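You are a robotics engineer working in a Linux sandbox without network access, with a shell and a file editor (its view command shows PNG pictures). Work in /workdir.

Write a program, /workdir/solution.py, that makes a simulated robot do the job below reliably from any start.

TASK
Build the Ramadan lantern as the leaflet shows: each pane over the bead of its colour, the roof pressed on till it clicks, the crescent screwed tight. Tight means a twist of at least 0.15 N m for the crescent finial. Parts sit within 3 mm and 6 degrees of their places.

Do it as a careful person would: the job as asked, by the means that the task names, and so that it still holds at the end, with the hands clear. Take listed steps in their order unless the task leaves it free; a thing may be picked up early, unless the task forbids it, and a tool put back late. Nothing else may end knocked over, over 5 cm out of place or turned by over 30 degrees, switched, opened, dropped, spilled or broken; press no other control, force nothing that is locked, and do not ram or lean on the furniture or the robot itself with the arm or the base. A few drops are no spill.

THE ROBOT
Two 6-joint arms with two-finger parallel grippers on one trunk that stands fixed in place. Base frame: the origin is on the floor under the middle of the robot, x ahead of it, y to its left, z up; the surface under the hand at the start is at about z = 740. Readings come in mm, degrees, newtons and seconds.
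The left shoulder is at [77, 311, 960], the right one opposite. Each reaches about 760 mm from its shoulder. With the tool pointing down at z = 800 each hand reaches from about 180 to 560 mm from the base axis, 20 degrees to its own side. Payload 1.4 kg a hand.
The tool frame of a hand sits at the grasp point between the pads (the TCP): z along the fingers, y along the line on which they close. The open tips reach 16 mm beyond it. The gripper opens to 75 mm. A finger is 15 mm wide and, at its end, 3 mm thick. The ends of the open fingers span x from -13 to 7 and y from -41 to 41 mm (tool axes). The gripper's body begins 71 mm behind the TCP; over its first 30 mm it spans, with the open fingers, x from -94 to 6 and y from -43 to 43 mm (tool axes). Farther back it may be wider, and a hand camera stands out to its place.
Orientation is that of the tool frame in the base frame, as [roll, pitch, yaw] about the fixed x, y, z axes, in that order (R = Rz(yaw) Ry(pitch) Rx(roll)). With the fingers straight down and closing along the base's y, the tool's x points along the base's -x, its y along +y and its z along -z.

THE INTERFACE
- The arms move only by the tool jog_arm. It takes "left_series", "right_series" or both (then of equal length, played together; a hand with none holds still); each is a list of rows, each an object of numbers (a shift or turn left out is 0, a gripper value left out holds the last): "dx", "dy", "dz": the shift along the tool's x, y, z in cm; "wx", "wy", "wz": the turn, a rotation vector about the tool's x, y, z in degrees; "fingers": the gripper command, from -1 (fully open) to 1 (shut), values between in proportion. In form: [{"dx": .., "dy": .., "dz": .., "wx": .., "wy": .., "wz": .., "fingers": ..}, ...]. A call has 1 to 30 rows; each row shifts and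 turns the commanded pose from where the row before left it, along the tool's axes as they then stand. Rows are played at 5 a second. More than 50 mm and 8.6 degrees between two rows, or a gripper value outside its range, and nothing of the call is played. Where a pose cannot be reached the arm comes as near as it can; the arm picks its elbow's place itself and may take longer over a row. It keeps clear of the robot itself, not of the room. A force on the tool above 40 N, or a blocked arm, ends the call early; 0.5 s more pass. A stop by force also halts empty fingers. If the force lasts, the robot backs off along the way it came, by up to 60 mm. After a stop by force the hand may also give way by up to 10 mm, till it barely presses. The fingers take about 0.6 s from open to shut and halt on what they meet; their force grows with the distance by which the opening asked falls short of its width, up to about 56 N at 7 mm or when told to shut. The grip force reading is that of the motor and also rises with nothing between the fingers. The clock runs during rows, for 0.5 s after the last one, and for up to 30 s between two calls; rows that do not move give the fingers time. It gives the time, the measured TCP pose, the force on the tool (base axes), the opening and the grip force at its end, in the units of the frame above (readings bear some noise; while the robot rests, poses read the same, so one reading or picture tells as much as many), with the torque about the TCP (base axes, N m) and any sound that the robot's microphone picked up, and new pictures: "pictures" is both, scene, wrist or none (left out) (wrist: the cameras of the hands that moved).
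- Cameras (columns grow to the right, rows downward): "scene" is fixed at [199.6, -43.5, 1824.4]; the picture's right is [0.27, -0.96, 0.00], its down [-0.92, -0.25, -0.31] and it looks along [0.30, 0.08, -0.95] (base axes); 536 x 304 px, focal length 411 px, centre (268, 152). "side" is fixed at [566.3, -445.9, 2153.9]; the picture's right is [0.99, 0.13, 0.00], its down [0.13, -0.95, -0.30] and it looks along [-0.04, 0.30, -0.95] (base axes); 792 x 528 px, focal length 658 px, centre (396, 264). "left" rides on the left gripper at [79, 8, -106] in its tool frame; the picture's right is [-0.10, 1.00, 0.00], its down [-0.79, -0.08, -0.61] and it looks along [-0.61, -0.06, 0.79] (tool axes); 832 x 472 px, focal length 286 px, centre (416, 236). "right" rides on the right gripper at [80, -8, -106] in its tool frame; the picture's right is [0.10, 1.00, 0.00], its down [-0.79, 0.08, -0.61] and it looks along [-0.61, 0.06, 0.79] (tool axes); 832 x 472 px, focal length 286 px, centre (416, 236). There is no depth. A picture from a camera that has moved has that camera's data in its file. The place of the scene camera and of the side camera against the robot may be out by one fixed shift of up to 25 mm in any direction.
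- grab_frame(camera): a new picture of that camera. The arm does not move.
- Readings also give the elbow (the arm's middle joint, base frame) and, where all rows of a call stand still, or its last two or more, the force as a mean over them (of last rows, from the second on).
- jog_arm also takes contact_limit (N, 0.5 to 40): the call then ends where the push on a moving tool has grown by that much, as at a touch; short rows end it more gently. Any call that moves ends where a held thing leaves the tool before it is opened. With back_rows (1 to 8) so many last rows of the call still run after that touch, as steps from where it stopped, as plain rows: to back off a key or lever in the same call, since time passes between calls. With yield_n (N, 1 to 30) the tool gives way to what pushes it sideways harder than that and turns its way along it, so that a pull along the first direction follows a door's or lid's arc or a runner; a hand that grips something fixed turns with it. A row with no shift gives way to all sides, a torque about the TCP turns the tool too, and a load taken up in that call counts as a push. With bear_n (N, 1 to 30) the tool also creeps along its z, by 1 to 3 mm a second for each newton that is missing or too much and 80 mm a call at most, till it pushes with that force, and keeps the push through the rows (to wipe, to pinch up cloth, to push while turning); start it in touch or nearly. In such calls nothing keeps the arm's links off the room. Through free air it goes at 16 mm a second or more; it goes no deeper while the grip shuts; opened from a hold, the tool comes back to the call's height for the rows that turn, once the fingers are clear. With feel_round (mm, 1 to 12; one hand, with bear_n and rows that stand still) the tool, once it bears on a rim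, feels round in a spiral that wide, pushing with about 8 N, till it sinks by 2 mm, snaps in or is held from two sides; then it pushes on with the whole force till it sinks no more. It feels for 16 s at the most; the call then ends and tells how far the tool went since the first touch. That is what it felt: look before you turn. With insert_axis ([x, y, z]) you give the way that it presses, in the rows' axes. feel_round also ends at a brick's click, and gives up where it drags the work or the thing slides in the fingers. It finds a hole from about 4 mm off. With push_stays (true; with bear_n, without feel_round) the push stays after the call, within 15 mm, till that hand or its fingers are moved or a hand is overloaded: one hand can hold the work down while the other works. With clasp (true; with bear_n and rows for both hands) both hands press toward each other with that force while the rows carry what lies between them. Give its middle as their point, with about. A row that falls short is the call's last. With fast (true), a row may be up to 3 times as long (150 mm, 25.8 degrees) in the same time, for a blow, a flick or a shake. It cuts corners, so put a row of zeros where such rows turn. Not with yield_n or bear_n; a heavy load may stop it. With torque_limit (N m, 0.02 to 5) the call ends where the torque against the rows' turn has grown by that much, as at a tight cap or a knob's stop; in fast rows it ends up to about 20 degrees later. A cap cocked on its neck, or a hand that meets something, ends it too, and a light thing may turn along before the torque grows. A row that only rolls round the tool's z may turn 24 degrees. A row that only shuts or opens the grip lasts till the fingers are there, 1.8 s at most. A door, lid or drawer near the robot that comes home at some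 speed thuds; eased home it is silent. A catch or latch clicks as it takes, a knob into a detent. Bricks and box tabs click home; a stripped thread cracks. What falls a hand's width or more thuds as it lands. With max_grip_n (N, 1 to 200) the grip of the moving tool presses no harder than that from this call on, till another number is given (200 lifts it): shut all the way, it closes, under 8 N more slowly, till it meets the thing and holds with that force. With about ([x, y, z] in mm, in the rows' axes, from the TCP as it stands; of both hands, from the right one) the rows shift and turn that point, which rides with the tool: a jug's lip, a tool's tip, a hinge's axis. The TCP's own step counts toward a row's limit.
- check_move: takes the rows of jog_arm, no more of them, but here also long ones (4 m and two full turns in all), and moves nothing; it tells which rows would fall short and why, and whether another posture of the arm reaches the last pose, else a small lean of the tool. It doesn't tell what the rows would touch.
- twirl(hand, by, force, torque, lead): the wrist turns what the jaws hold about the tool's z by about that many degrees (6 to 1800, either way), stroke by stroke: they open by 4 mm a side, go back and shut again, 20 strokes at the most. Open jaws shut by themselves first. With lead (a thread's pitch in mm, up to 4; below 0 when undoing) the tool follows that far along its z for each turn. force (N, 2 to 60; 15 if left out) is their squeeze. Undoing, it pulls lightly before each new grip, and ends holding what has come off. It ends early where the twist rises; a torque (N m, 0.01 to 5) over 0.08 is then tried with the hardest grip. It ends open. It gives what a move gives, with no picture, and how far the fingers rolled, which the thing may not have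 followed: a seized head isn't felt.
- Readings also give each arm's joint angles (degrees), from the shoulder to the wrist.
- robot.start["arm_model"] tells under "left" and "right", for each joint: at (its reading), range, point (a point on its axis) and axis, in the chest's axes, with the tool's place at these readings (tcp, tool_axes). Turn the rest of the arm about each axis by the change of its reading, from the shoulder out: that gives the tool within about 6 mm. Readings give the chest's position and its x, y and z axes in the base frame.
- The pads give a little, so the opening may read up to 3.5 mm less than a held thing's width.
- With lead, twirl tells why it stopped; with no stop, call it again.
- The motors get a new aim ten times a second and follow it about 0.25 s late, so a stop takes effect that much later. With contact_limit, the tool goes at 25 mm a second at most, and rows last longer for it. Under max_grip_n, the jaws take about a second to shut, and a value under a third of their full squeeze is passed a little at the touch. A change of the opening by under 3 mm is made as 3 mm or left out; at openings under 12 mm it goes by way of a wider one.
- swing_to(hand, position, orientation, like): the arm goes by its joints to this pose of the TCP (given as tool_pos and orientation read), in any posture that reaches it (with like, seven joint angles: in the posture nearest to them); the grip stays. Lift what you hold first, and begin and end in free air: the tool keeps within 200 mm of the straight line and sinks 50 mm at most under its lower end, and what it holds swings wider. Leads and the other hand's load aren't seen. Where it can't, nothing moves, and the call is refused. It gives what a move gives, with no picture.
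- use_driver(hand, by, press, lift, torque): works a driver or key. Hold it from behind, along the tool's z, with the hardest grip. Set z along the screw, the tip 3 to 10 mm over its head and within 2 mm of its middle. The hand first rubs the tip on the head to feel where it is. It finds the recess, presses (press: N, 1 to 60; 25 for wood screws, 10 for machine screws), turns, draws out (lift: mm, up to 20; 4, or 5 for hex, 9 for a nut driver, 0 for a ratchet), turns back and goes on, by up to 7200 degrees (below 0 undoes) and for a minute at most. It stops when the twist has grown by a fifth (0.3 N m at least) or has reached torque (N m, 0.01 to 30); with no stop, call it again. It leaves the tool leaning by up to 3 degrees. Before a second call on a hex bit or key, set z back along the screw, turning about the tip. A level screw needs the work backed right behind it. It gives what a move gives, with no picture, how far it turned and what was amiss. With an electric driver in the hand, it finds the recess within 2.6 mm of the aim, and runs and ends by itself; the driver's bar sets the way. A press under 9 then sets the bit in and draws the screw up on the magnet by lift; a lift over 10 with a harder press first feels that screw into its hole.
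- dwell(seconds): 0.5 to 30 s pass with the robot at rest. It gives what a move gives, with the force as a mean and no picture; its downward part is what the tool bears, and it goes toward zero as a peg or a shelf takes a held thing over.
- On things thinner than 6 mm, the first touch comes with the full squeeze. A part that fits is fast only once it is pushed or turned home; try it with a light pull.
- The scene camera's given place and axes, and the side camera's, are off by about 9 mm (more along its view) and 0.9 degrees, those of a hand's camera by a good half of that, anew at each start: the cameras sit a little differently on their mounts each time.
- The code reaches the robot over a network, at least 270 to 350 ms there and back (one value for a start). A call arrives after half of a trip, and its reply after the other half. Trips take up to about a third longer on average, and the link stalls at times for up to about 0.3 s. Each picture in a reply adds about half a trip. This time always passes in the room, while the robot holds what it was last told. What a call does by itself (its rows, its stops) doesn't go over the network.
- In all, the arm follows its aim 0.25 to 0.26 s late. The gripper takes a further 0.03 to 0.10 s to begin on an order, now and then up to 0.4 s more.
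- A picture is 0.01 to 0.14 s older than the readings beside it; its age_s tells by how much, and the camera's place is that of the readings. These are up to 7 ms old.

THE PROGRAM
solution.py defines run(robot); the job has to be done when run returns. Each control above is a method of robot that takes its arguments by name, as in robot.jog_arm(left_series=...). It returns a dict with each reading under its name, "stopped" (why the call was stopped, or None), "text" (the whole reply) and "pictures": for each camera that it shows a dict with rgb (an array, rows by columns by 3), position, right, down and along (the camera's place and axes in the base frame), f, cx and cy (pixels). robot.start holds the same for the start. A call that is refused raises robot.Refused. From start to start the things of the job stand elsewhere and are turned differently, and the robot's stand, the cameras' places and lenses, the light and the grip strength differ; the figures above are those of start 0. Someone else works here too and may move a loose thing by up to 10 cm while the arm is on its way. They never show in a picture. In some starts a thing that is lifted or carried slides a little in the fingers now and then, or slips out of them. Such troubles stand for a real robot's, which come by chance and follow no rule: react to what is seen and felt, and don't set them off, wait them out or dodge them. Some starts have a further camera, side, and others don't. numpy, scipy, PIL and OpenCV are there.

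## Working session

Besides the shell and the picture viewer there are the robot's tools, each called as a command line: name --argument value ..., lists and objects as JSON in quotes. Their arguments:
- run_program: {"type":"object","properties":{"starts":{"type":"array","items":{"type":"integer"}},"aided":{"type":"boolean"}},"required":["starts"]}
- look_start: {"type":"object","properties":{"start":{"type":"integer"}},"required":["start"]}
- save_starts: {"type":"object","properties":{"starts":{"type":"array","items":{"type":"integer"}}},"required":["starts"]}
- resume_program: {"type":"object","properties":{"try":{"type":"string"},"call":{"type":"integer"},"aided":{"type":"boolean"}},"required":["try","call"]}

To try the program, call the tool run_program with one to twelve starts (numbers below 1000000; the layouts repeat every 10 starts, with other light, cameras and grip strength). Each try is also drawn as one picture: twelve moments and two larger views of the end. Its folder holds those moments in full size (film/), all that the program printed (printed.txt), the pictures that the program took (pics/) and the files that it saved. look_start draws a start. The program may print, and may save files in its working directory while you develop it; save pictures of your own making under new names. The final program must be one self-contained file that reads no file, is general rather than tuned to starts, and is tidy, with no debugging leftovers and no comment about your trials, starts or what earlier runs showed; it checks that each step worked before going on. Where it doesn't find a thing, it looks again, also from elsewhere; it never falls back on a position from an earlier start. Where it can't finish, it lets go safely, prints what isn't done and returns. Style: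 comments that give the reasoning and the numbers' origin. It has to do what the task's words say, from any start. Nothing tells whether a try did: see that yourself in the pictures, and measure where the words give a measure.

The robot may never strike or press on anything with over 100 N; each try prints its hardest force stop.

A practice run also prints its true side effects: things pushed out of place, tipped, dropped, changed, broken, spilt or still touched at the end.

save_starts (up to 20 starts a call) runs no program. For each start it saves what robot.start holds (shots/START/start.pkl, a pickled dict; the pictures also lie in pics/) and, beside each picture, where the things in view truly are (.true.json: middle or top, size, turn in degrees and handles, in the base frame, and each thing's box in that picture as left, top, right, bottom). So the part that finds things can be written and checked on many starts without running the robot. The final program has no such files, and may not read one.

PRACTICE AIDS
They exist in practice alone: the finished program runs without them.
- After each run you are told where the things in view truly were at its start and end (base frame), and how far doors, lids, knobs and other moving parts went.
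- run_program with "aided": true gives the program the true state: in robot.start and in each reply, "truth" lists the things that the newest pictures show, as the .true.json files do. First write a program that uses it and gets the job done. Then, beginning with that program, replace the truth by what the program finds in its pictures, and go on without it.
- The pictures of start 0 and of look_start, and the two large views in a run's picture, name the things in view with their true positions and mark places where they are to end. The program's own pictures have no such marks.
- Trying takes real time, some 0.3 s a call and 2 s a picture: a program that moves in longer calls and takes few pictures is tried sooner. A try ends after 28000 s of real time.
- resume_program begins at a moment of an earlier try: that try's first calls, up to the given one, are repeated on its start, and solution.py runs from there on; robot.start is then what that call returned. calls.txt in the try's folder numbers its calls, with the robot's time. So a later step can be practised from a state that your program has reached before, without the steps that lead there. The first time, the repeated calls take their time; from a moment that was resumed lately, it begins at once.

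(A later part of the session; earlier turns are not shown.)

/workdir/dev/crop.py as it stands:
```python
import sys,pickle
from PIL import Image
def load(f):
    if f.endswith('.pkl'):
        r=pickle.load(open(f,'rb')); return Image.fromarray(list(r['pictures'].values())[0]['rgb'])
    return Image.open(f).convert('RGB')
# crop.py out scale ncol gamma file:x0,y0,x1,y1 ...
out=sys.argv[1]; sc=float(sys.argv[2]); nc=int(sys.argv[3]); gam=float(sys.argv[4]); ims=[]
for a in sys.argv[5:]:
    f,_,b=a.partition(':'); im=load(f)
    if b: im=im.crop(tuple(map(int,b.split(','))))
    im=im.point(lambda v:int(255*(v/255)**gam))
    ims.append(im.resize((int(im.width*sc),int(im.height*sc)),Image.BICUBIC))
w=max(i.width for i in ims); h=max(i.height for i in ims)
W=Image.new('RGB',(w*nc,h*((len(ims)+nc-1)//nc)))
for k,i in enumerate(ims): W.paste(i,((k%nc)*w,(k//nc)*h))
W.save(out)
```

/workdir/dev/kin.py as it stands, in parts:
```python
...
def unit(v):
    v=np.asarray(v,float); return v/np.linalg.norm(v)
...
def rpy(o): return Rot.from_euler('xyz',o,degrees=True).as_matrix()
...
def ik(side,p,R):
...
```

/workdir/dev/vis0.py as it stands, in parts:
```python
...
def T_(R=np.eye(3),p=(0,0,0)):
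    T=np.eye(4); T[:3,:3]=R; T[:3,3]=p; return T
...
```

View /workdir/pics/a.png

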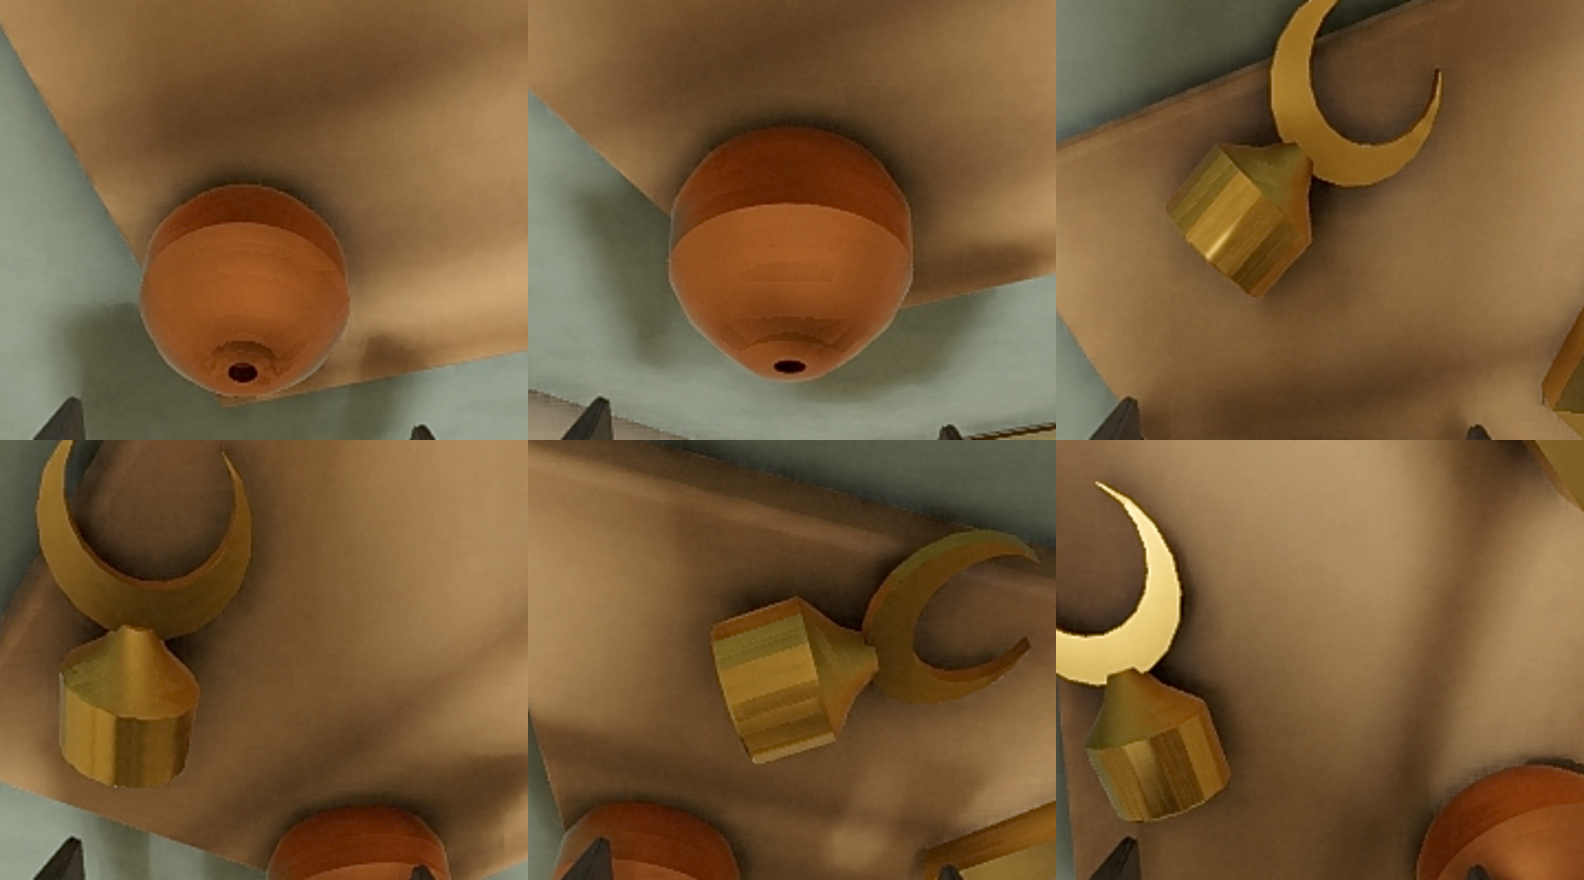

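View /workdir/pics/b.png

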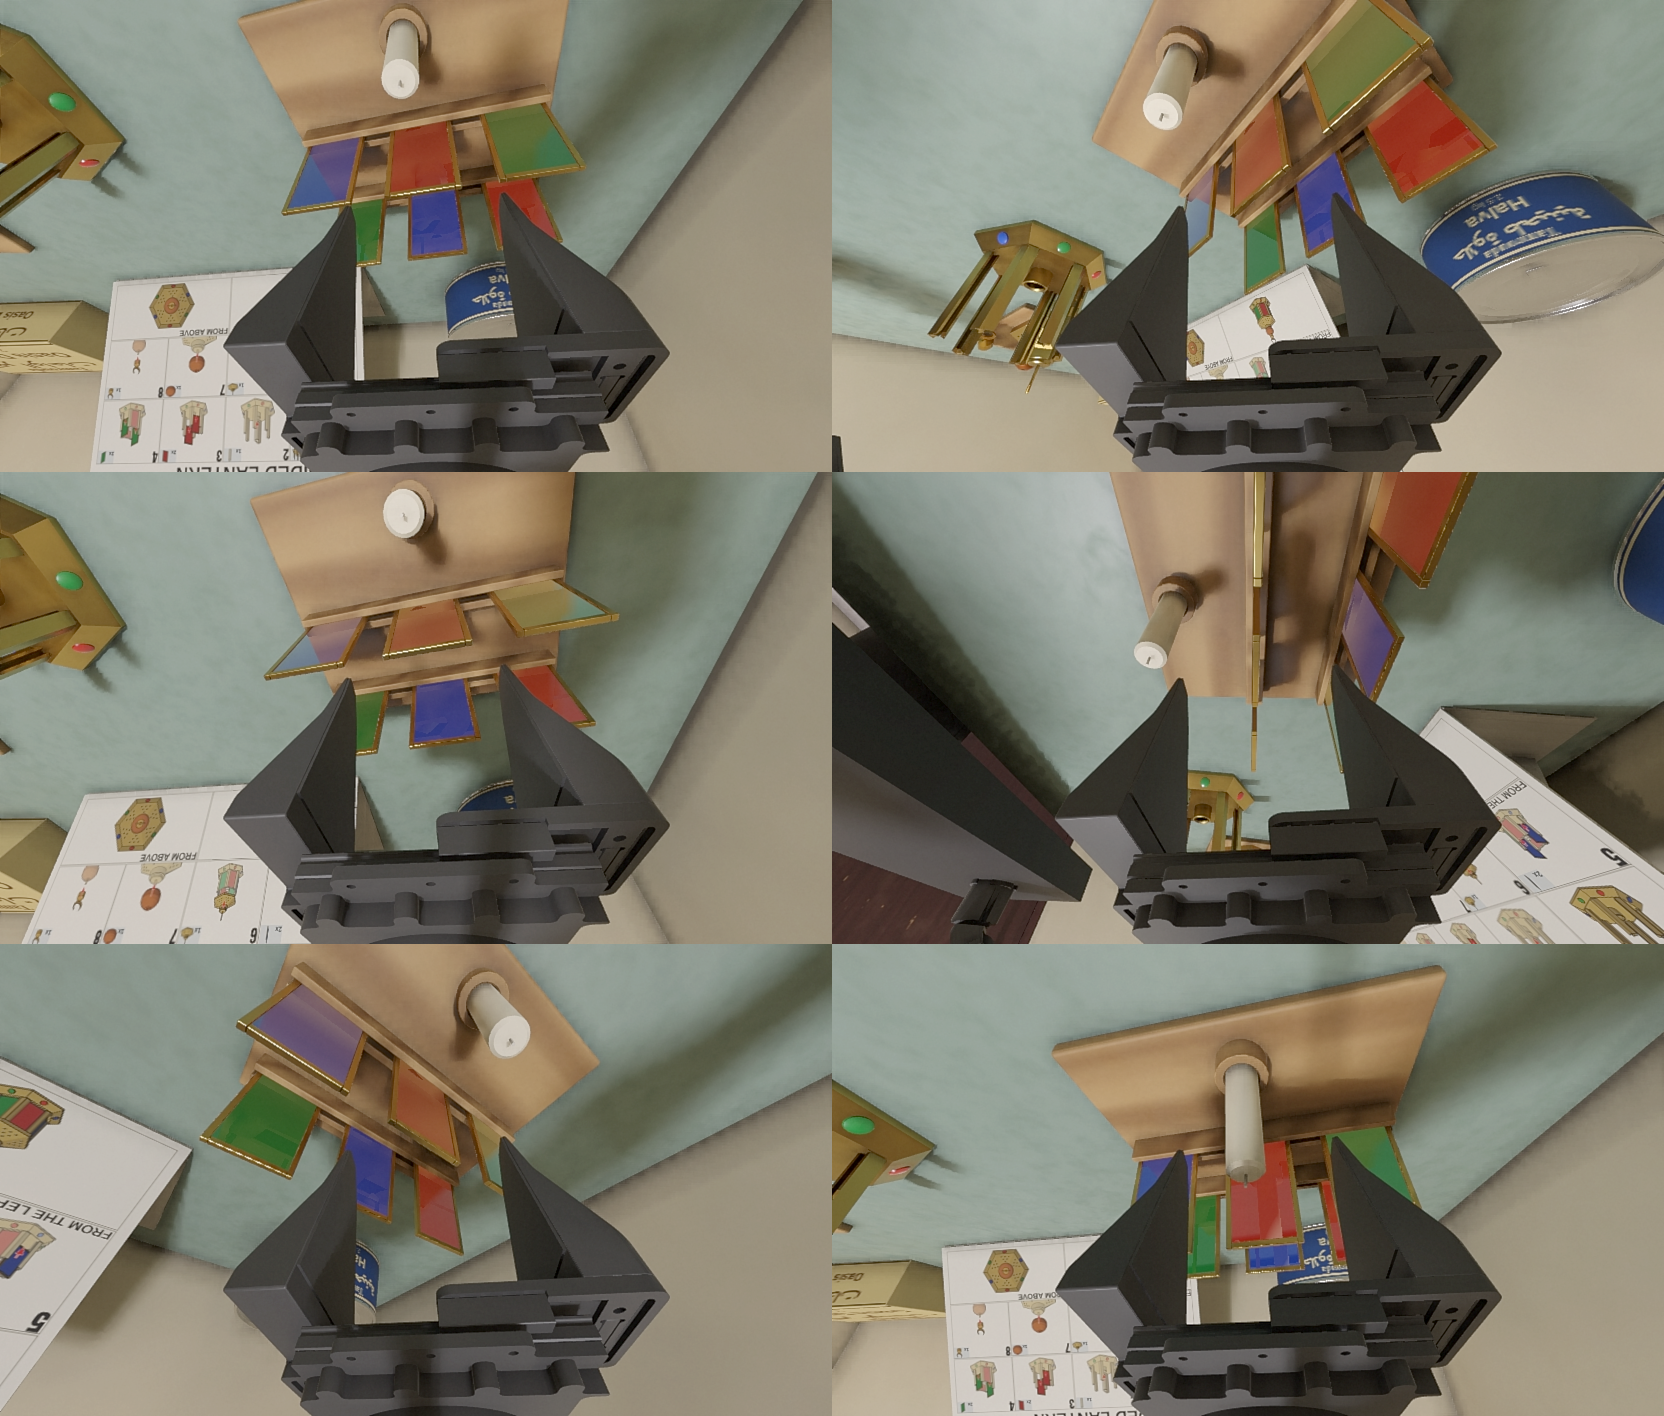

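```bash
cd /workdir; cat dev/ex5.py; python - <<'E'
exec(open('dev/kin.py').read())
import pickle
np.set_printoptions(precision=2,suppress=True,linewidth=200)
L=pickle.load(open('runs/008_start1/log.pkl','rb'))
pq=None
for side,qc,qr,p,R,f,t in L[:92]:
    q=ik(side,p-[.6,0,0],R)[0]
    i=[0,1,3,4,5,6]
    if pq is not None: print(side[0],'dcmd',(qc-pc)[i],'dq',(q-pq)[i],'c-r',(qc-q)[i])
    pq,pc=q,qc
E
python -c "import matplotlib; print(matplotlib.__version__)"; head -30 runs/008_start1/calls.txt; tail -3 runs/008_start1/calls.txt
```

```text
def run(robot):
    rng=np.random.default_rng(0); log=[]
    for side,sg in (('right',-1),('left',1)):
        A=Arm(robot,side)
        p=np.array([300,sg*60,960.]); R=Rz(-sg*40)@Ry(160)
        robot.swing_to(hand=side,position=list(p),orientation=list(to_rpy(R))); A.cp,A.cR=p,R
        q=ik(side,p,R)[0]; m=np.array([1,1,0,1,1,1,1.])
        def step(q,**kw):
            goq(A,q,**kw); log.append((side,q.copy(),A.q.copy(),A.p.copy(),A.R.copy(),A.f.copy(),A.rep[side+'_wrist_torque']))
        step(q)
        for d in [.3]*8+[-.3]*12+[0,0]+[.3]*6+[0]:
            q=q+d*m*[.7,.7,0,1,1,1,1]; step(q)
        for k in range(14):
            q=q+rng.normal(size=7)*m*(1.2 if k<8 else 3); step(q); 
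        A.go([280,sg*400,980],DOWN)
    pickle.dump(log,open('log.pkl','wb'))
r dcmd [0.21 0.21 0.3  0.3  0.3  0.3 ] dq [ 0.11  0.33 -0.02  0.21  0.29  0.4 ] c-r [ 0.08  0.46 -0.12  0.06  0.26  0.08]
r dcmd [0.21 0.21 0.3  0.3  0.3  0.3 ] dq [ 0.15 -0.04  0.19  0.07  0.2   0.34] c-r [ 0.14  0.71 -0.01  0.3   0.36  0.04]
r dcmd [0.21 0.21 0.3  0.3  0.3  0.3 ] dq [ 0.11  0.09  0.34 -0.    0.26  0.02] c-r [ 0.25  0.82 -0.05  0.6   0.4   0.32]
r dcmd [0.21 0.21 0.3  0.3  0.3  0.3 ] dq [0.41 0.26 0.41 0.3  0.6  0.61] c-r [ 0.05  0.78 -0.16  0.6   0.1   0.01]
r dcmd [0.21 0.21 0.3  0.3  0.3  0.3 ] dq [0.11 0.5  0.14 0.48 0.08 0.04] c-r [0.15 0.49 0.01 0.42 0.32 0.26]
r dcmd [0.21 0.21 0.3  0.3  0.3  0.3 ] dq [0.11 0.07 0.5  0.2  0.41 0.33] c-r [ 0.25  0.63 -0.19  0.52  0.21  0.24]
r dcmd [0.21 0.21 0.3  0.3  0.3  0.3 ] dq [0.21 0.22 0.18 0.23 0.23 0.03] c-r [ 0.25  0.62 -0.07  0.59  0.28  0.5 ]
r dcmd [0.21 0.21 0.3  0.3  0.3  0.3 ] dq [0.35 0.21 0.47 0.41 0.52 0.57] c-r [ 0.11  0.62 -0.24  0.48  0.06  0.24]
r dcmd [-0.21 -0.21 -0.3  -0.3  -0.3  -0.3 ] dq [ 0.03  0.03 -0.07  0.13 -0.1   0.03] c-r [-0.13  0.37 -0.47  0.06 -0.14 -0.1 ]
r dcmd [-0.21 -0.21 -0.3  -0.3  -0.3  -0.3 ] dq [-0.2   0.06 -0.53  0.05 -0.05 -0.01] c-r [-0.14  0.1  -0.24 -0.3  -0.39 -0.38]
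r dcmd [-0.21 -0.21 -0.3  -0.3  -0.3  -0.3 ] dq [-0.04 -0.   -0.2  -0.25 -0.26 -0.44] c-r [-0.32 -0.11 -0.35 -0.35 -0.43 -0.25]
r dcmd [-0.21 -0.21 -0.3  -0.3  -0.3  -0.3 ] dq [-0.14  0.06 -0.19 -0.28 -0.14  0.05] c-r [-0.39 -0.37 -0.45 -0.37 -0.59 -0.59]
r dcmd [-0.21 -0.21 -0.3  -0.3  -0.3  -0.3 ] dq [-0.3  -0.13 -0.02 -0.33 -0.62 -0.6 ] c-r [-0.3  -0.45 -0.73 -0.33 -0.28 -0.3 ]
r dcmd [-0.21 -0.21 -0.3  -0.3  -0.3  -0.3 ] dq [-0.1  -0.05 -0.37 -0.31 -0.28 -0.21] c-r [-0.41 -0.61 -0.66 -0.32 -0.3  -0.38]
r dcmd [-0.21 -0.21 -0.3  -0.3  -0.3  -0.3 ] dq [-0.19 -0.34 -0.38 -0.41 -0.24 -0.22] c-r [-0.43 -0.48 -0.58 -0.21 -0.35 -0.47]
r dcmd [-0.21 -0.21 -0.3  -0.3  -0.3  -0.3 ] dq [-0.46 -0.15 -0.27 -0.14 -0.56 -0.65] c-r [-0.18 -0.54 -0.61 -0.36 -0.1  -0.12]
r dcmd [-0.21 -0.21 -0.3  -0.3  -0.3  -0.3 ] dq [-0.1  -0.32 -0.32 -0.37 -0.11 -0.03] c-r [-0.29 -0.44 -0.59 -0.29 -0.28 -0.39]
r dcmd [-0.21 -0.21 -0.3  -0.3  -0.3  -0.3 ] dq [-0.06 -0.33 -0.19 -0.3  -0.19 -0.46] c-r [-0.44 -0.32 -0.69 -0.29 -0.39 -0.23]
r dcmd [-0.21 -0.21 -0.3  -0.3  -0.3  -0.3 ] dq [-0.13 -0.24 -0.37 -0.31 -0.2   0.04] c-r [-0.52 -0.29 -0.62 -0.28 -0.49 -0.57]
r dcmd [-0.21 -0.21 -0.3  -0.3  -0.3  -0.3 ] dq [-0.47 -0.22 -0.11 -0.23 -0.87 -0.54] c-r [-0.26 -0.28 -0.81 -0.35  0.08 -0.33]
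r dcmd [0. 0. 0. 0. 0. 0.] dq [ 0.05  0.   -0.03  0.03  0.12  0.05] c-r [-0.31 -0.28 -0.78 -0.38 -0.04 -0.38]
r dcmd [0. 0. 0. 0. 0. 0.] dq [-0.01  0.02 -0.02  0.   -0.   -0.01] c-r [-0.3  -0.3  -0.77 -0.39 -0.04 -0.36]
r dcmd [0.21 0.21 0.3  0.3  0.3  0.3 ] dq [-0.02 -0.08  0.09 -0.1   0.1  -0.02] c-r [-0.07 -0.   -0.55  0.01  0.16 -0.04]
r dcmd [0.21 0.21 0.3  0.3  0.3  0.3 ] dq [ 0.22  0.02 -0.01  0.01  0.45  0.39] c-r [-0.08  0.18 -0.25  0.3   0.01 -0.13]
r dcmd [0.21 0.21 0.3  0.3  0.3  0.3 ] dq [ 0.13 -0.01  0.01  0.23  0.41  0.32] c-r [ 0.    0.4   0.04  0.37 -0.1  -0.14]
r dcmd [0.21 0.21 0.3  0.3  0.3  0.3 ] dq [ 0.06  0.17  0.24  0.39 -0.08 -0.01] c-r [0.15 0.44 0.1  0.28 0.28 0.17]
r dcmd [0.21 0.21 0.3  0.3  0.3  0.3 ] dq [0.26 0.1  0.43 0.22 0.53 0.55] c-r [ 0.1   0.55 -0.02  0.36  0.05 -0.08]
r dcmd [0.21 0.21 0.3  0.3  0.3  0.3 ] dq [ 0.16  0.18  0.28  0.26  0.22 -0.01] c-r [ 0.15  0.58 -0.01  0.4   0.13  0.23]
r dcmd [0. 0. 0. 0. 0. 0.] dq [ 0.04 -0.    0.03 -0.01  0.11  0.04] c-r [ 0.11  0.59 -0.03  0.41  0.02  0.19]
r dcmd [ 0.15 -0.16  0.13 -0.64  0.43  1.56] dq [ 0.17 -0.05  0.33 -0.44  0.34  1.47] c-r [ 0.09  0.48 -0.24  0.21  0.11  0.29]
r dcmd [ 1.14 -0.84 -0.75  0.05 -2.79 -0.26] dq [ 0.99  0.   -0.41  0.4  -2.55 -0.1 ] c-r [ 0.24 -0.37 -0.58 -0.15 -0.13  0.12]
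r dcmd [-1.5  -0.88 -0.38  0.49  1.25 -0.15] dq [-0.91 -1.08 -0.32  0.1   0.92  0.12] c-r [-0.35 -0.17 -0.64  0.25  0.2  -0.15]
r dcmd [ 1.64 -0.8   1.08  0.11 -0.89 -1.11] dq [ 1.16 -0.52  0.1   0.09 -0.54 -0.99] c-r [ 0.14 -0.45  0.34  0.27 -0.15 -0.27]
r dcmd [-0.55  0.26 -0.25 -0.19  0.65  0.26] dq [-0.16 -0.12  0.13 -0.07  0.46  0.12] c-r [-0.25 -0.06 -0.04  0.16  0.04 -0.14]
r dcmd [ 0.43 -0.78  0.94  1.79 -1.51  1.82] dq [ 0.17 -0.58  0.9   1.32 -1.02  1.64] c-r [ 0.01 -0.26 -0.    0.63 -0.45  0.04]
r dcmd [ 1.62  0.94 -0.38  1.75  2.35  2.16] dq [1.64 0.21 0.06 1.86 1.81 1.94] c-r [-0.02  0.46 -0.44  0.52  0.09  0.26]
r dcmd [ 1.58  0.43 -0.01  0.79 -1.55  0.47] dq [ 1.67  0.27  0.02  0.84 -0.93  0.99] c-r [-0.11  0.62 -0.46  0.47 -0.53 -0.26]
r dcmd [ 1.29  2.09 -1.99 -1.31 -3.51  5.22] dq [ 1.15  2.2  -1.81 -0.5  -3.61  4.95] c-r [ 0.03  0.51 -0.63 -0.34 -0.43  0.02]
r dcmd [-1.49  0.99  4.75  3.96  1.9  -6.61] dq [-1.19  1.17  3.66  3.58  1.28 -6.42] c-r [-0.27  0.33  0.46  0.04  0.19 -0.17]
r dcmd [ 0.16  2.05 -1.85  5.47 -3.96 -1.98] dq [ 0.05  1.97 -0.68  5.39 -3.52 -1.75] c-r [-0.16  0.4  -0.72  0.12 -0.25 -0.41]
r dcmd [ 2.81  0.15  0.57 -1.9  -1.13 -3.27] dq [ 2.56 -0.05  0.17 -1.58 -0.95 -3.45] c-r [ 0.08  0.61 -0.32 -0.21 -0.44 -0.24]
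r dcmd [-3.83  1.89  3.88 -2.26  5.07 -0.86] dq [-3.63  2.14  2.78 -1.71  4.2  -0.85] c-r [-0.12  0.35  0.78 -0.76  0.43 -0.25]
r dcmd [ 4.72 -1.3   0.75  3.09  0.48 -1.76] dq [ 4.33 -0.41  0.93  2.45  0.65 -1.78] c-r [ 0.28 -0.53  0.59 -0.11  0.26 -0.23]
l dcmd [ -8.58  -4.45  -7.1  -11.8    2.61   3.92] dq [ -8.42  -5.51  -6.58 -11.85   2.46   3.56] c-r [ 0.12  0.52  0.07 -0.05  0.4   0.13]
l dcmd [0.21 0.21 0.3  0.3  0.3  0.3 ] dq [0.21 0.17 0.42 0.16 0.58 0.41] c-r [ 0.12  0.55 -0.05  0.09  0.12  0.02]
l dcmd [0.21 0.21 0.3  0.3  0.3  0.3 ] dq [ 0.01  0.03  0.53 -0.06 -0.07 -0.07] c-r [ 0.32  0.74 -0.28  0.45  0.49  0.39]
l dcmd [0.21 0.21 0.3  0.3  0.3  0.3 ] dq [ 0.45  0.31 -0.03  0.29  0.66  0.64] c-r [0.08 0.64 0.05 0.46 0.13 0.05]
l dcmd [0.21 0.21 0.3  0.3  0.3  0.3 ] dq [0.29 0.35 0.47 0.3  0.19 0.03] c-r [-0.01  0.5  -0.12  0.46  0.25  0.32]
l dcmd [0.21 0.21 0.3  0.3  0.3  0.3 ] dq [ 0.16  0.22 -0.02  0.46  0.4   0.56] c-r [0.04 0.49 0.19 0.3  0.15 0.07]
l dcmd [0.21 0.21 0.3  0.3  0.3  0.3 ] dq [0.14 0.21 0.39 0.22 0.12 0.06] c-r [0.12 0.49 0.11 0.38 0.33 0.3 ]
l dcmd [0.21 0.21 0.3  0.3  0.3  0.3 ] dq [0.29 0.41 0.29 0.58 0.39 0.51] c-r [0.04 0.29 0.12 0.11 0.24 0.09]
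l dcmd [0.21 0.21 0.3  0.3  0.3  0.3 ] dq [ 0.05 -0.02  0.36  0.07  0.06  0.06] c-r [0.2  0.52 0.06 0.33 0.48 0.33]
l dcmd [-0.21 -0.21 -0.3  -0.3  -0.3  -0.3 ] dq [-0.04  0.05 -0.03 -0.02 -0.01 -0.04] c-r [ 0.03  0.26 -0.21  0.05  0.19  0.07]
l dcmd [-0.21 -0.21 -0.3  -0.3  -0.3  -0.3 ] dq [ 0.04  0.07 -0.11  0.04  0.01  0.03] c-r [-0.21 -0.02 -0.4  -0.28 -0.12 -0.26]
l dcmd [-0.21 -0.21 -0.3  -0.3  -0.3  -0.3 ] dq [-0.28  0.03 -0.28 -0.29 -0.14 -0.39] c-r [-0.14 -0.26 -0.43 -0.29 -0.29 -0.18]
l dcmd [-0.21 -0.21 -0.3  -0.3  -0.3  -0.3 ] dq [-0.11 -0.17 -0.08 -0.38 -0.23 -0.03] c-r [-0.24 -0.3  -0.65 -0.21 -0.35 -0.45]
l dcmd [-0.21 -0.21 -0.3  -0.3  -0.3  -0.3 ] dq [-0.21 -0.04 -0.53 -0.19 -0.43 -0.42] c-r [-0.24 -0.47 -0.42 -0.32 -0.22 -0.32]
l dcmd [-0.21 -0.21 -0.3  -0.3  -0.3  -0.3 ] dq [-0.17 -0.19 -0.31 -0.25 -0.33 -0.38] c-r [-0.27 -0.49 -0.41 -0.37 -0.19 -0.24]
l dcmd [-0.21 -0.21 -0.3  -0.3  -0.3  -0.3 ] dq [-0.29 -0.12 -0.29 -0.22 -0.33 -0.29] c-r [-0.2  -0.58 -0.42 -0.45 -0.16 -0.25]
l dcmd [-0.21 -0.21 -0.3  -0.3  -0.3  -0.3 ] dq [-0.29 -0.45 -0.03 -0.57 -0.36 -0.49] c-r [-0.12 -0.34 -0.69 -0.18 -0.1  -0.05]
l dcmd [-0.21 -0.21 -0.3  -0.3  -0.3  -0.3 ] dq [-0.33 -0.12 -0.36 -0.26 -0.38 -0.14] c-r [-0.   -0.44 -0.63 -0.22 -0.02 -0.21]
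l dcmd [-0.21 -0.21 -0.3  -0.3  -0.3  -0.3 ] dq [-0.06 -0.53 -0.27 -0.44 -0.36 -0.46] c-r [-0.16 -0.12 -0.67 -0.08  0.04 -0.05]
l dcmd [-0.21 -0.21 -0.3  -0.3  -0.3  -0.3 ] dq [ 0.06  0.06 -0.52 -0.02  0.16  0.04] c-r [-0.43 -0.39 -0.44 -0.36 -0.42 -0.39]
l dcmd [-0.21 -0.21 -0.3  -0.3  -0.3  -0.3 ] dq [-0.38 -0.15 -0.13 -0.36 -0.57 -0.55] c-r [-0.26 -0.45 -0.61 -0.3  -0.15 -0.14]
l dcmd [0. 0. 0. 0. 0. 0.] dq [-0.08  0.01 -0.03  0.02 -0.09  0.02] c-r [-0.18 -0.46 -0.58 -0.31 -0.06 -0.15]
l dcmd [0. 0. 0. 0. 0. 0.] dq [ 0.   -0.   -0.02  0.02  0.    0.  ] c-r [-0.18 -0.46 -0.56 -0.34 -0.06 -0.15]
l dcmd [0.21 0.21 0.3  0.3  0.3  0.3 ] dq [ 0.07 -0.   -0.02  0.02 -0.01 -0.03] c-r [-0.04 -0.25 -0.24 -0.06  0.25  0.18]
l dcmd [0.21 0.21 0.3  0.3  0.3  0.3 ] dq [ 0.25  0.    0.04 -0.02  0.37  0.42] c-r [-0.08 -0.04  0.02  0.26  0.18  0.06]
l dcmd [0.21 0.21 0.3  0.3  0.3  0.3 ] dq [-0.03 -0.06  0.15  0.42  0.16  0.27] c-r [0.16 0.23 0.17 0.15 0.32 0.09]
l dcmd [0.21 0.21 0.3  0.3  0.3  0.3 ] dq [0.22 0.06 0.37 0.21 0.46 0.04] c-r [0.15 0.38 0.1  0.24 0.16 0.35]
l dcmd [0.21 0.21 0.3  0.3  0.3  0.3 ] dq [ 0.16  0.04  0.57 -0.   -0.02  0.35] c-r [ 0.21  0.55 -0.17  0.54  0.49  0.3 ]
l dcmd [0.21 0.21 0.3  0.3  0.3  0.3 ] dq [ 0.25  0.29 -0.08  0.45  0.63  0.54] c-r [0.16 0.47 0.21 0.39 0.16 0.06]
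l dcmd [0. 0. 0. 0. 0. 0.] dq [ 0.07 -0.02  0.01  0.2  -0.03 -0.02] c-r [0.09 0.49 0.2  0.19 0.19 0.08]
l dcmd [-1.61 -1.68  1.19 -0.2  -1.29  1.05] dq [-0.97 -0.57  1.31 -0.19 -0.59  0.8 ] c-r [-0.55 -0.62  0.08  0.18 -0.51  0.32]
l dcmd [-1.54 -0.86 -2.7   0.46 -0.7   0.13] dq [-1.88 -1.31 -2.13  0.7  -1.09  0.2 ] c-r [-0.21 -0.16 -0.49 -0.05 -0.12  0.26]
l dcmd [-0.09  0.24 -0.91  1.71  0.87  1.01] dq [ 0.03 -0.01 -0.73  1.46  0.45  1.18] c-r [-0.33  0.09 -0.67  0.19  0.3   0.09]
l dcmd [ 1.4   0.95  0.09 -1.71 -0.16 -0.92] dq [ 0.8   0.38 -0.05 -1.25 -0.13 -0.42] c-r [ 0.27  0.65 -0.53 -0.27  0.26 -0.42]
l dcmd [-1.71  0.31 -1.24 -1.25  0.32  0.43] dq [-0.98  0.44 -1.26 -1.26  0.35  0.09] c-r [-0.46  0.52 -0.51 -0.27  0.23 -0.08]
l dcmd [ 1.59 -0.02  1.68  1.38 -2.84  1.47] dq [ 0.87  0.06  0.91  0.88 -2.3   1.02] c-r [ 0.25  0.45  0.27  0.23 -0.3   0.37]
l dcmd [ 0.41  0.51  0.46  0.38 -0.43 -2.28] dq [ 0.46  0.34  0.48  0.36 -0.34 -1.47] c-r [ 0.2   0.62  0.25  0.26 -0.39 -0.44]
l dcmd [-0.13 -0.96 -0.35  0.1  -1.02 -0.61] dq [-0.05  0.04 -0.02  0.32 -1.21 -0.97] c-r [ 0.12 -0.39 -0.08  0.03 -0.21 -0.09]
l dcmd [-0.03 -4.46 -0.32 -3.56 -7.19  1.54] dq [ 0.06 -4.45 -0.04 -3.22 -7.11  1.11] c-r [ 0.02 -0.4  -0.35 -0.3  -0.29  0.34]
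l dcmd [-0.89 -1.59  5.45 -0.15  0.26 -4.46] dq [-0.49 -1.55  5.   -0.52 -0.01 -3.84] c-r [-0.38 -0.43  0.1   0.07 -0.03 -0.29]
l dcmd [4.94 2.75 0.14 2.75 1.11 1.84] dq [4.46 1.9  0.14 2.04 1.02 1.57] c-r [ 0.11  0.41  0.11  0.78  0.07 -0.01]
l dcmd [-0.46 -4.42 -5.8  -0.72 -0.61 -3.13] dq [ 0.01 -3.2  -5.57 -0.01 -0.08 -2.45] c-r [-0.36 -0.8  -0.12  0.06 -0.47 -0.69]
l dcmd [ 1.84 -0.6   1.56 -1.43  4.17  1.05] dq [ 1.52 -0.85  0.97 -1.25  3.51  0.58] c-r [-0.04 -0.56  0.47 -0.11  0.18 -0.22]
l dcmd [-1.42 -5.83  3.26 -0.15 -0.85  4.93] dq [-1.09 -5.94  3.25 -0.16 -0.56  4.42] c-r [-0.37 -0.45  0.47 -0.11 -0.1   0.29]
1 1.8 s swing_to
2 2.8 s jog_arm
3 3.9 s jog_arm
4 5.0 s jog_arm
5 6.0 s jog_arm
6 7.1 s jog_arm
7 8.2 s jog_arm
8 9.2 s jog_arm
9 10.2 s jog_arm
10 11.3 s jog_arm
11 12.4 s jog_arm
12 13.4 s jog_arm
13 14.5 s jog_arm
14 15.6 s jog_arm
15 16.7 s jog_arm
16 17.7 s jog_arm
17 18.8 s jog_arm
18 19.9 s jog_arm
19 20.9 s jog_arm
20 22.0 s jog_arm
21 23.0 s jog_arm
22 24.1 s jog_arm
23 25.1 s jog_arm
24 26.2 s jog_arm
25 27.3 s jog_arm
26 28.4 s jog_arm
27 29.4 s jog_arm
28 30.5 s jog_arm
29 31.6 s jog_arm
30 32.7 s jog_arm
90 99.8 s jog_arm
91 100.9 s jog_arm
92 103.8 s jog_armTraceback (most recent call last):
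  File "<string>", line 1, in <module>
    import matplotlib; print(matplotlib.__version__)
    ^^^^^^^^^^^^^^^^^
ModuleNotFoundError: No module named 'matplotlib'
```

```bash
cd /workdir; python dev/crop.py pics/a.png 3 1 0.45 runs/007_start27/pane2.pkl:200,170,700,472 runs/007_start27/part6.pkl:150,170,650,472; python - <<'E'
import pickle,glob,numpy as np
exec(open('dev/kin.py').read())
np.set_printoptions(precision=3,suppress=True,linewidth=200)
for s in (0,1,2,3,27,28):
    r=pickle.load(open(f'shots/{s}/start.pkl','rb'))
    for side in ('left','right'):
        d=r['pictures'][side]; R=rpy(r[side+'_orientation']); p=np.array(r[side+'_tool_pos'])
        print(s,side,R.T@(np.array(d['position'])-p),R.T@d['right'],R.T@d['along'],d['f'],d['cx'],d['cy'],d['rgb'].shape)
print([k for k in r]); print([k for k in d])
E
```

```text
0 left [  80.373    7.272 -106.595] [-0.097  0.995  0.001] [-0.61 -0.06  0.79] 286.2 416.0 236.0 (472, 832, 3)
0 right [  79.902   -8.518 -106.423] [ 0.098  0.995 -0.001] [-0.61   0.061  0.79 ] 286.2 416.0 236.0 (472, 832, 3)
1 left [  79.787    8.167 -106.333] [-0.095  0.995  0.   ] [-0.609 -0.058  0.791] 286.2 416.0 236.0 (472, 832, 3)
1 right [  80.17    -7.866 -106.752] [0.099 0.995 0.   ] [-0.609  0.06   0.791] 286.2 416.0 236.0 (472, 832, 3)
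2 left [  79.873    8.305 -106.728] [-0.098  0.995  0.002] [-0.609 -0.061  0.791] 286.2 416.0 236.0 (472, 832, 3)
2 right [  79.975   -8.519 -106.32 ] [0.096 0.995 0.002] [-0.609  0.057  0.791] 286.2 416.0 236.0 (472, 832, 3)
3 left [  78.701    7.883 -106.685] [-0.097  0.995  0.002] [-0.607 -0.061  0.792] 286.2 416.0 236.0 (472, 832, 3)
3 right [  79.4     -7.256 -106.553] [0.098 0.995 0.001] [-0.607  0.059  0.792] 286.2 416.0 236.0 (472, 832, 3)
27 left [  78.888    8.055 -106.621] [-0.097  0.995 -0.001] [-0.609 -0.059  0.791] 286.2 416.0 236.0 (472, 832, 3)
27 right [  79.486   -6.972 -106.326] [0.098 0.995 0.001] [-0.609  0.059  0.791] 286.2 416.0 236.0 (472, 832, 3)
28 left [  78.765    8.033 -106.922] [-0.098  0.995  0.   ] [-0.609 -0.06   0.791] 286.2 416.0 236.0 (472, 832, 3)
28 right [  79.772   -7.358 -106.376] [0.097 0.995 0.001] [-0.609  0.059  0.791] 286.2 416.0 236.0 (472, 832, 3)
['stopped', 'text', 'time', 'left_tool_pos', 'left_orientation', 'left_ft_force', 'left_wrist_torque', 'left_width', 'left_finger_force', 'left_joint angles', 'left_elbow', 'right_tool_pos', 'right_orientation', 'right_ft_force', 'right_wrist_torque', 'right_width', 'right_finger_force', 'right_joint angles', 'right_elbow', 'chest position', 'chest axes', 'pictures', 'arm_model']
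['position', 'right', 'down', 'along', 'f', 'cx', 'cy', 'age_s', 'rgb']
```

View /workdir/pics/a.png

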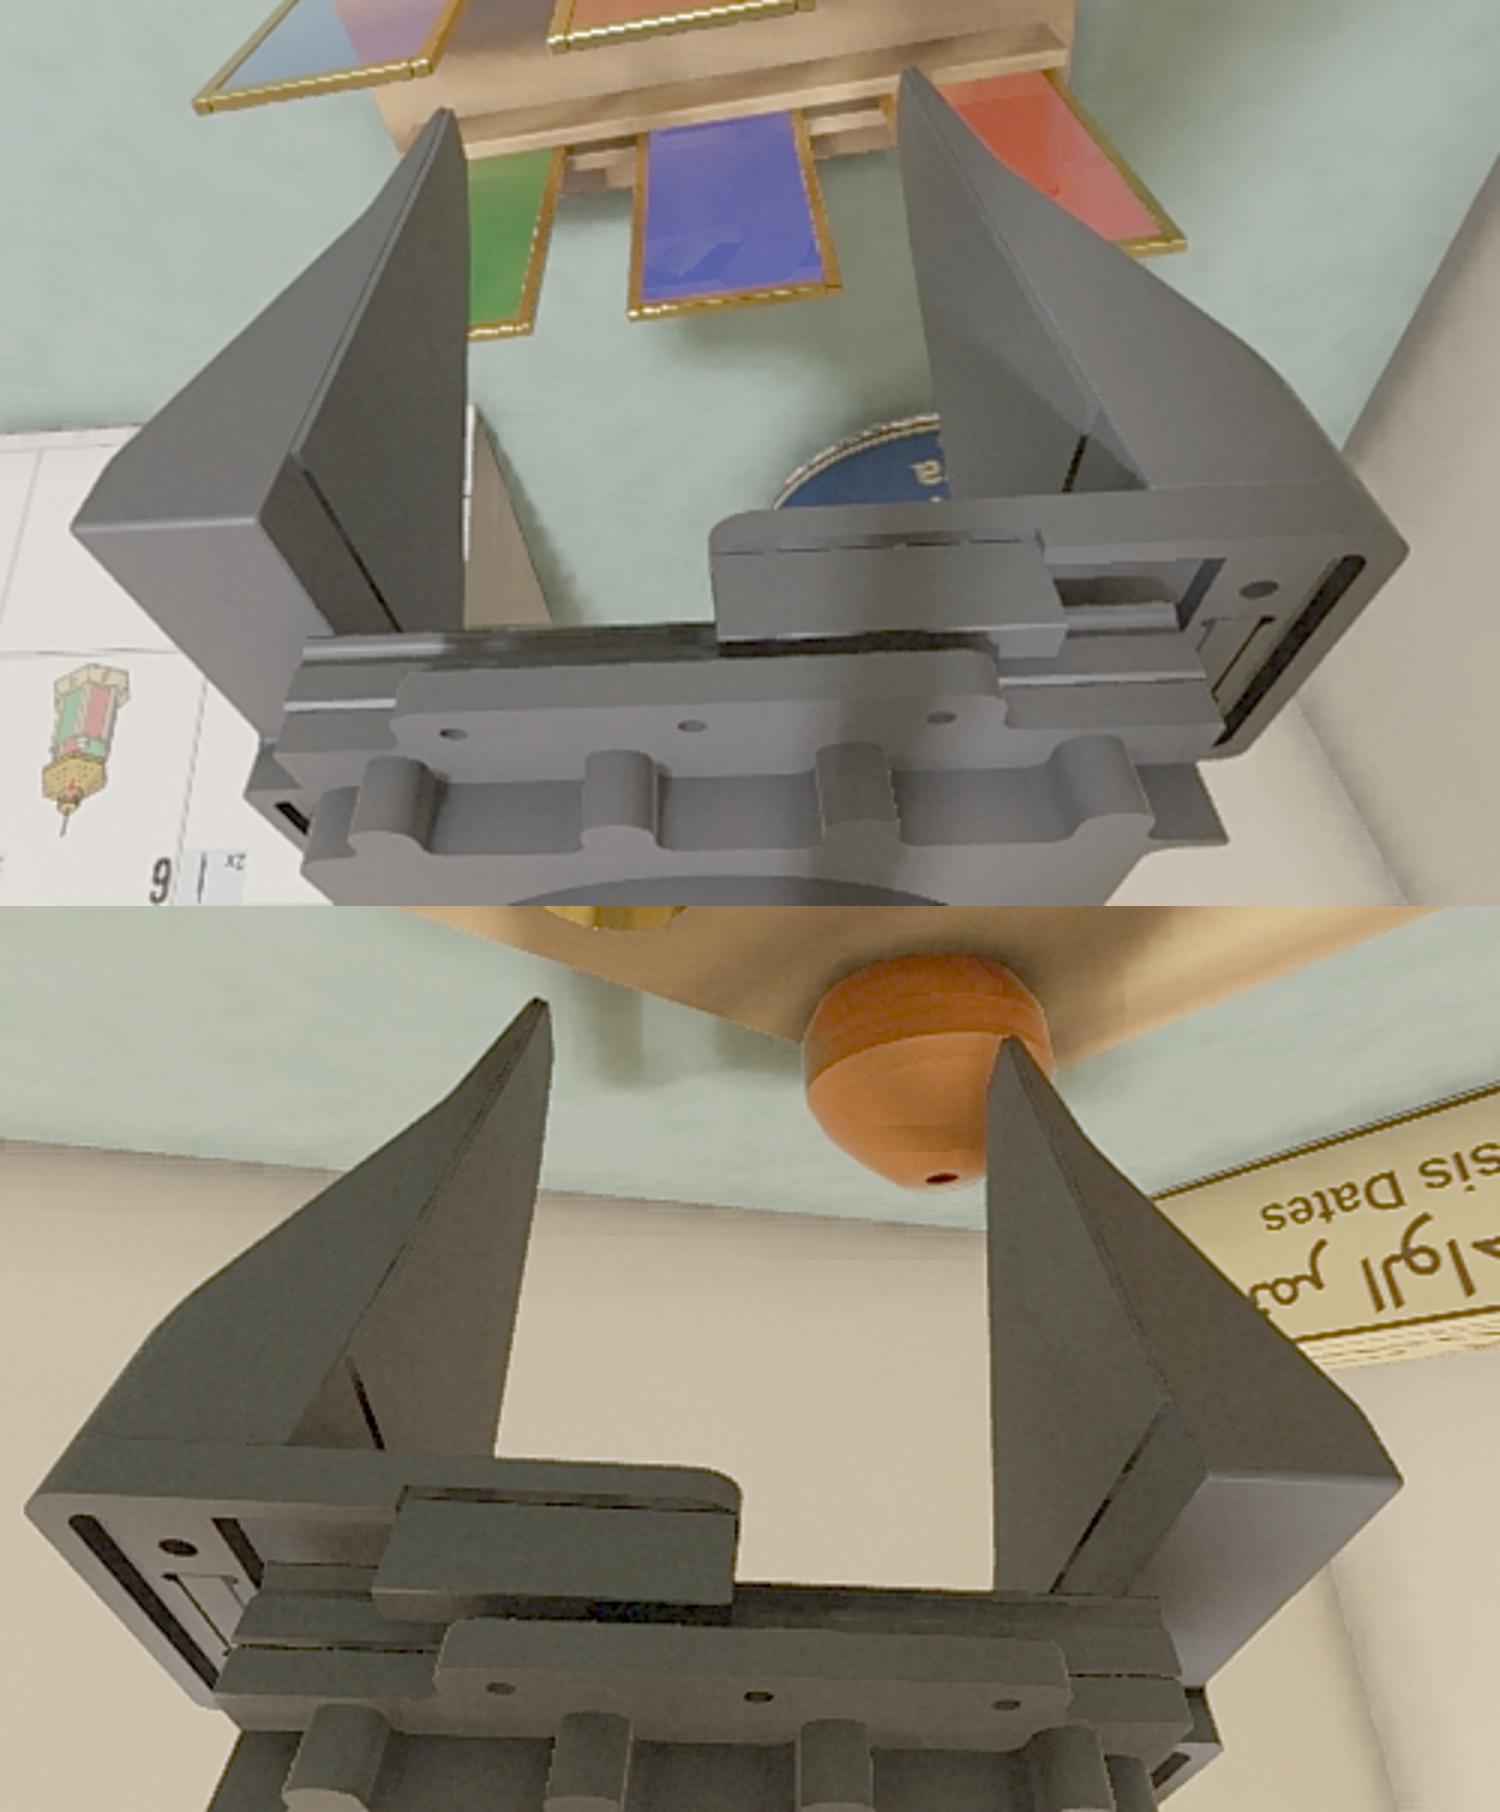

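```bash
cd /workdir/dev; cat > geo_finger.py <<'E'
exec(open('kin.py').read()); exec(open('vis0.py').read())
np.set_printoptions(precision=2,suppress=True,linewidth=200)
def cam(side):
    s=1 if side=='left' else -1
    r=unit([-.0975*s,.995,0]); a=unit([-.609,-.0595*s,.791]); a=unit(a-r*(a@r))
    return T_(np.c_[r,np.cross(a,r),a],[79.5,8*s,-106.5])
C=cam('left'); f=286.2
def ray(u): return C[:3,:3]@np.array([(u[0]-415.5)/f,(u[1]-235.5)/f,1])
def onplane(u,y): d=ray(u); return C[:3,3]+d*(y-C[1,3])/d[1]
if __name__=='__main__':
    for a,b in (((350.5,206.7),(501,193.3)),((356,220),(500,205)),((355,376.7),(516.7,336.7)),((286,343),(582.7,332.7))):
        print(onplane(a,-37.5),onplane(b,37.5))
    for a,b in (((321.7,240.7),(533.3,223.3)),((236,326),(620.7,289.3))):
        s=least_squares(lambda x:np.r_[onplane(a,-x[0])[[0,2]]-onplane(b,x[0])[[0,2]]],[45]); print(onplane(a,-45),onplane(b,45),onplane(a,-60),onplane(b,60))
E
python geo_finger.py; python - <<'E'
import cv2,glob,numpy as np,pickle
for side in ('left','right'):
    ims=[pickle.load(open(f,'rb'))['pictures'][side]['rgb'] for f in sorted(glob.glob('../shots/*/start.pkl'))]
    E=np.zeros(ims[0].shape[:2])
    for i in ims:
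        g=np.log(cv2.GaussianBlur(i.astype(np.float32),(0,0),1).mean(2)+10); E+=np.hypot(cv2.Sobel(g,cv2.CV_32F,1,0),cv2.Sobel(g,cv2.CV_32F,0,1))
    cv2.imwrite(f'../pics/{side}.png',np.clip(E/E.max()*400,0,255).astype(np.uint8))
E
cd ..; python dev/crop.py pics/a.png 2 1 1 pics/left.png:150,150,700,472 pics/right.png:150,150,700,472
```

```text
[ -3.59 -37.5   33.06] [17.66 37.5  -2.11]
[-15.18 -37.5   36.4 ] [12.09 37.5  -2.3 ]
[-64.73 -37.5  -34.27] [-23.13  37.5  -42.53]
[  6.86 -37.5  -59.13] [ 23.94  37.5  -71.79]
[ -1.43 -45.     0.23] [ 15.03  45.   -20.92] [-24.33 -60.    30.44] [-11.11  60.    13.77]
[ 19.88 -45.   -61.79] [ 31.65  45.   -67.39] [  3.01 -60.   -49.14] [ 12.25  60.   -51.53]
```

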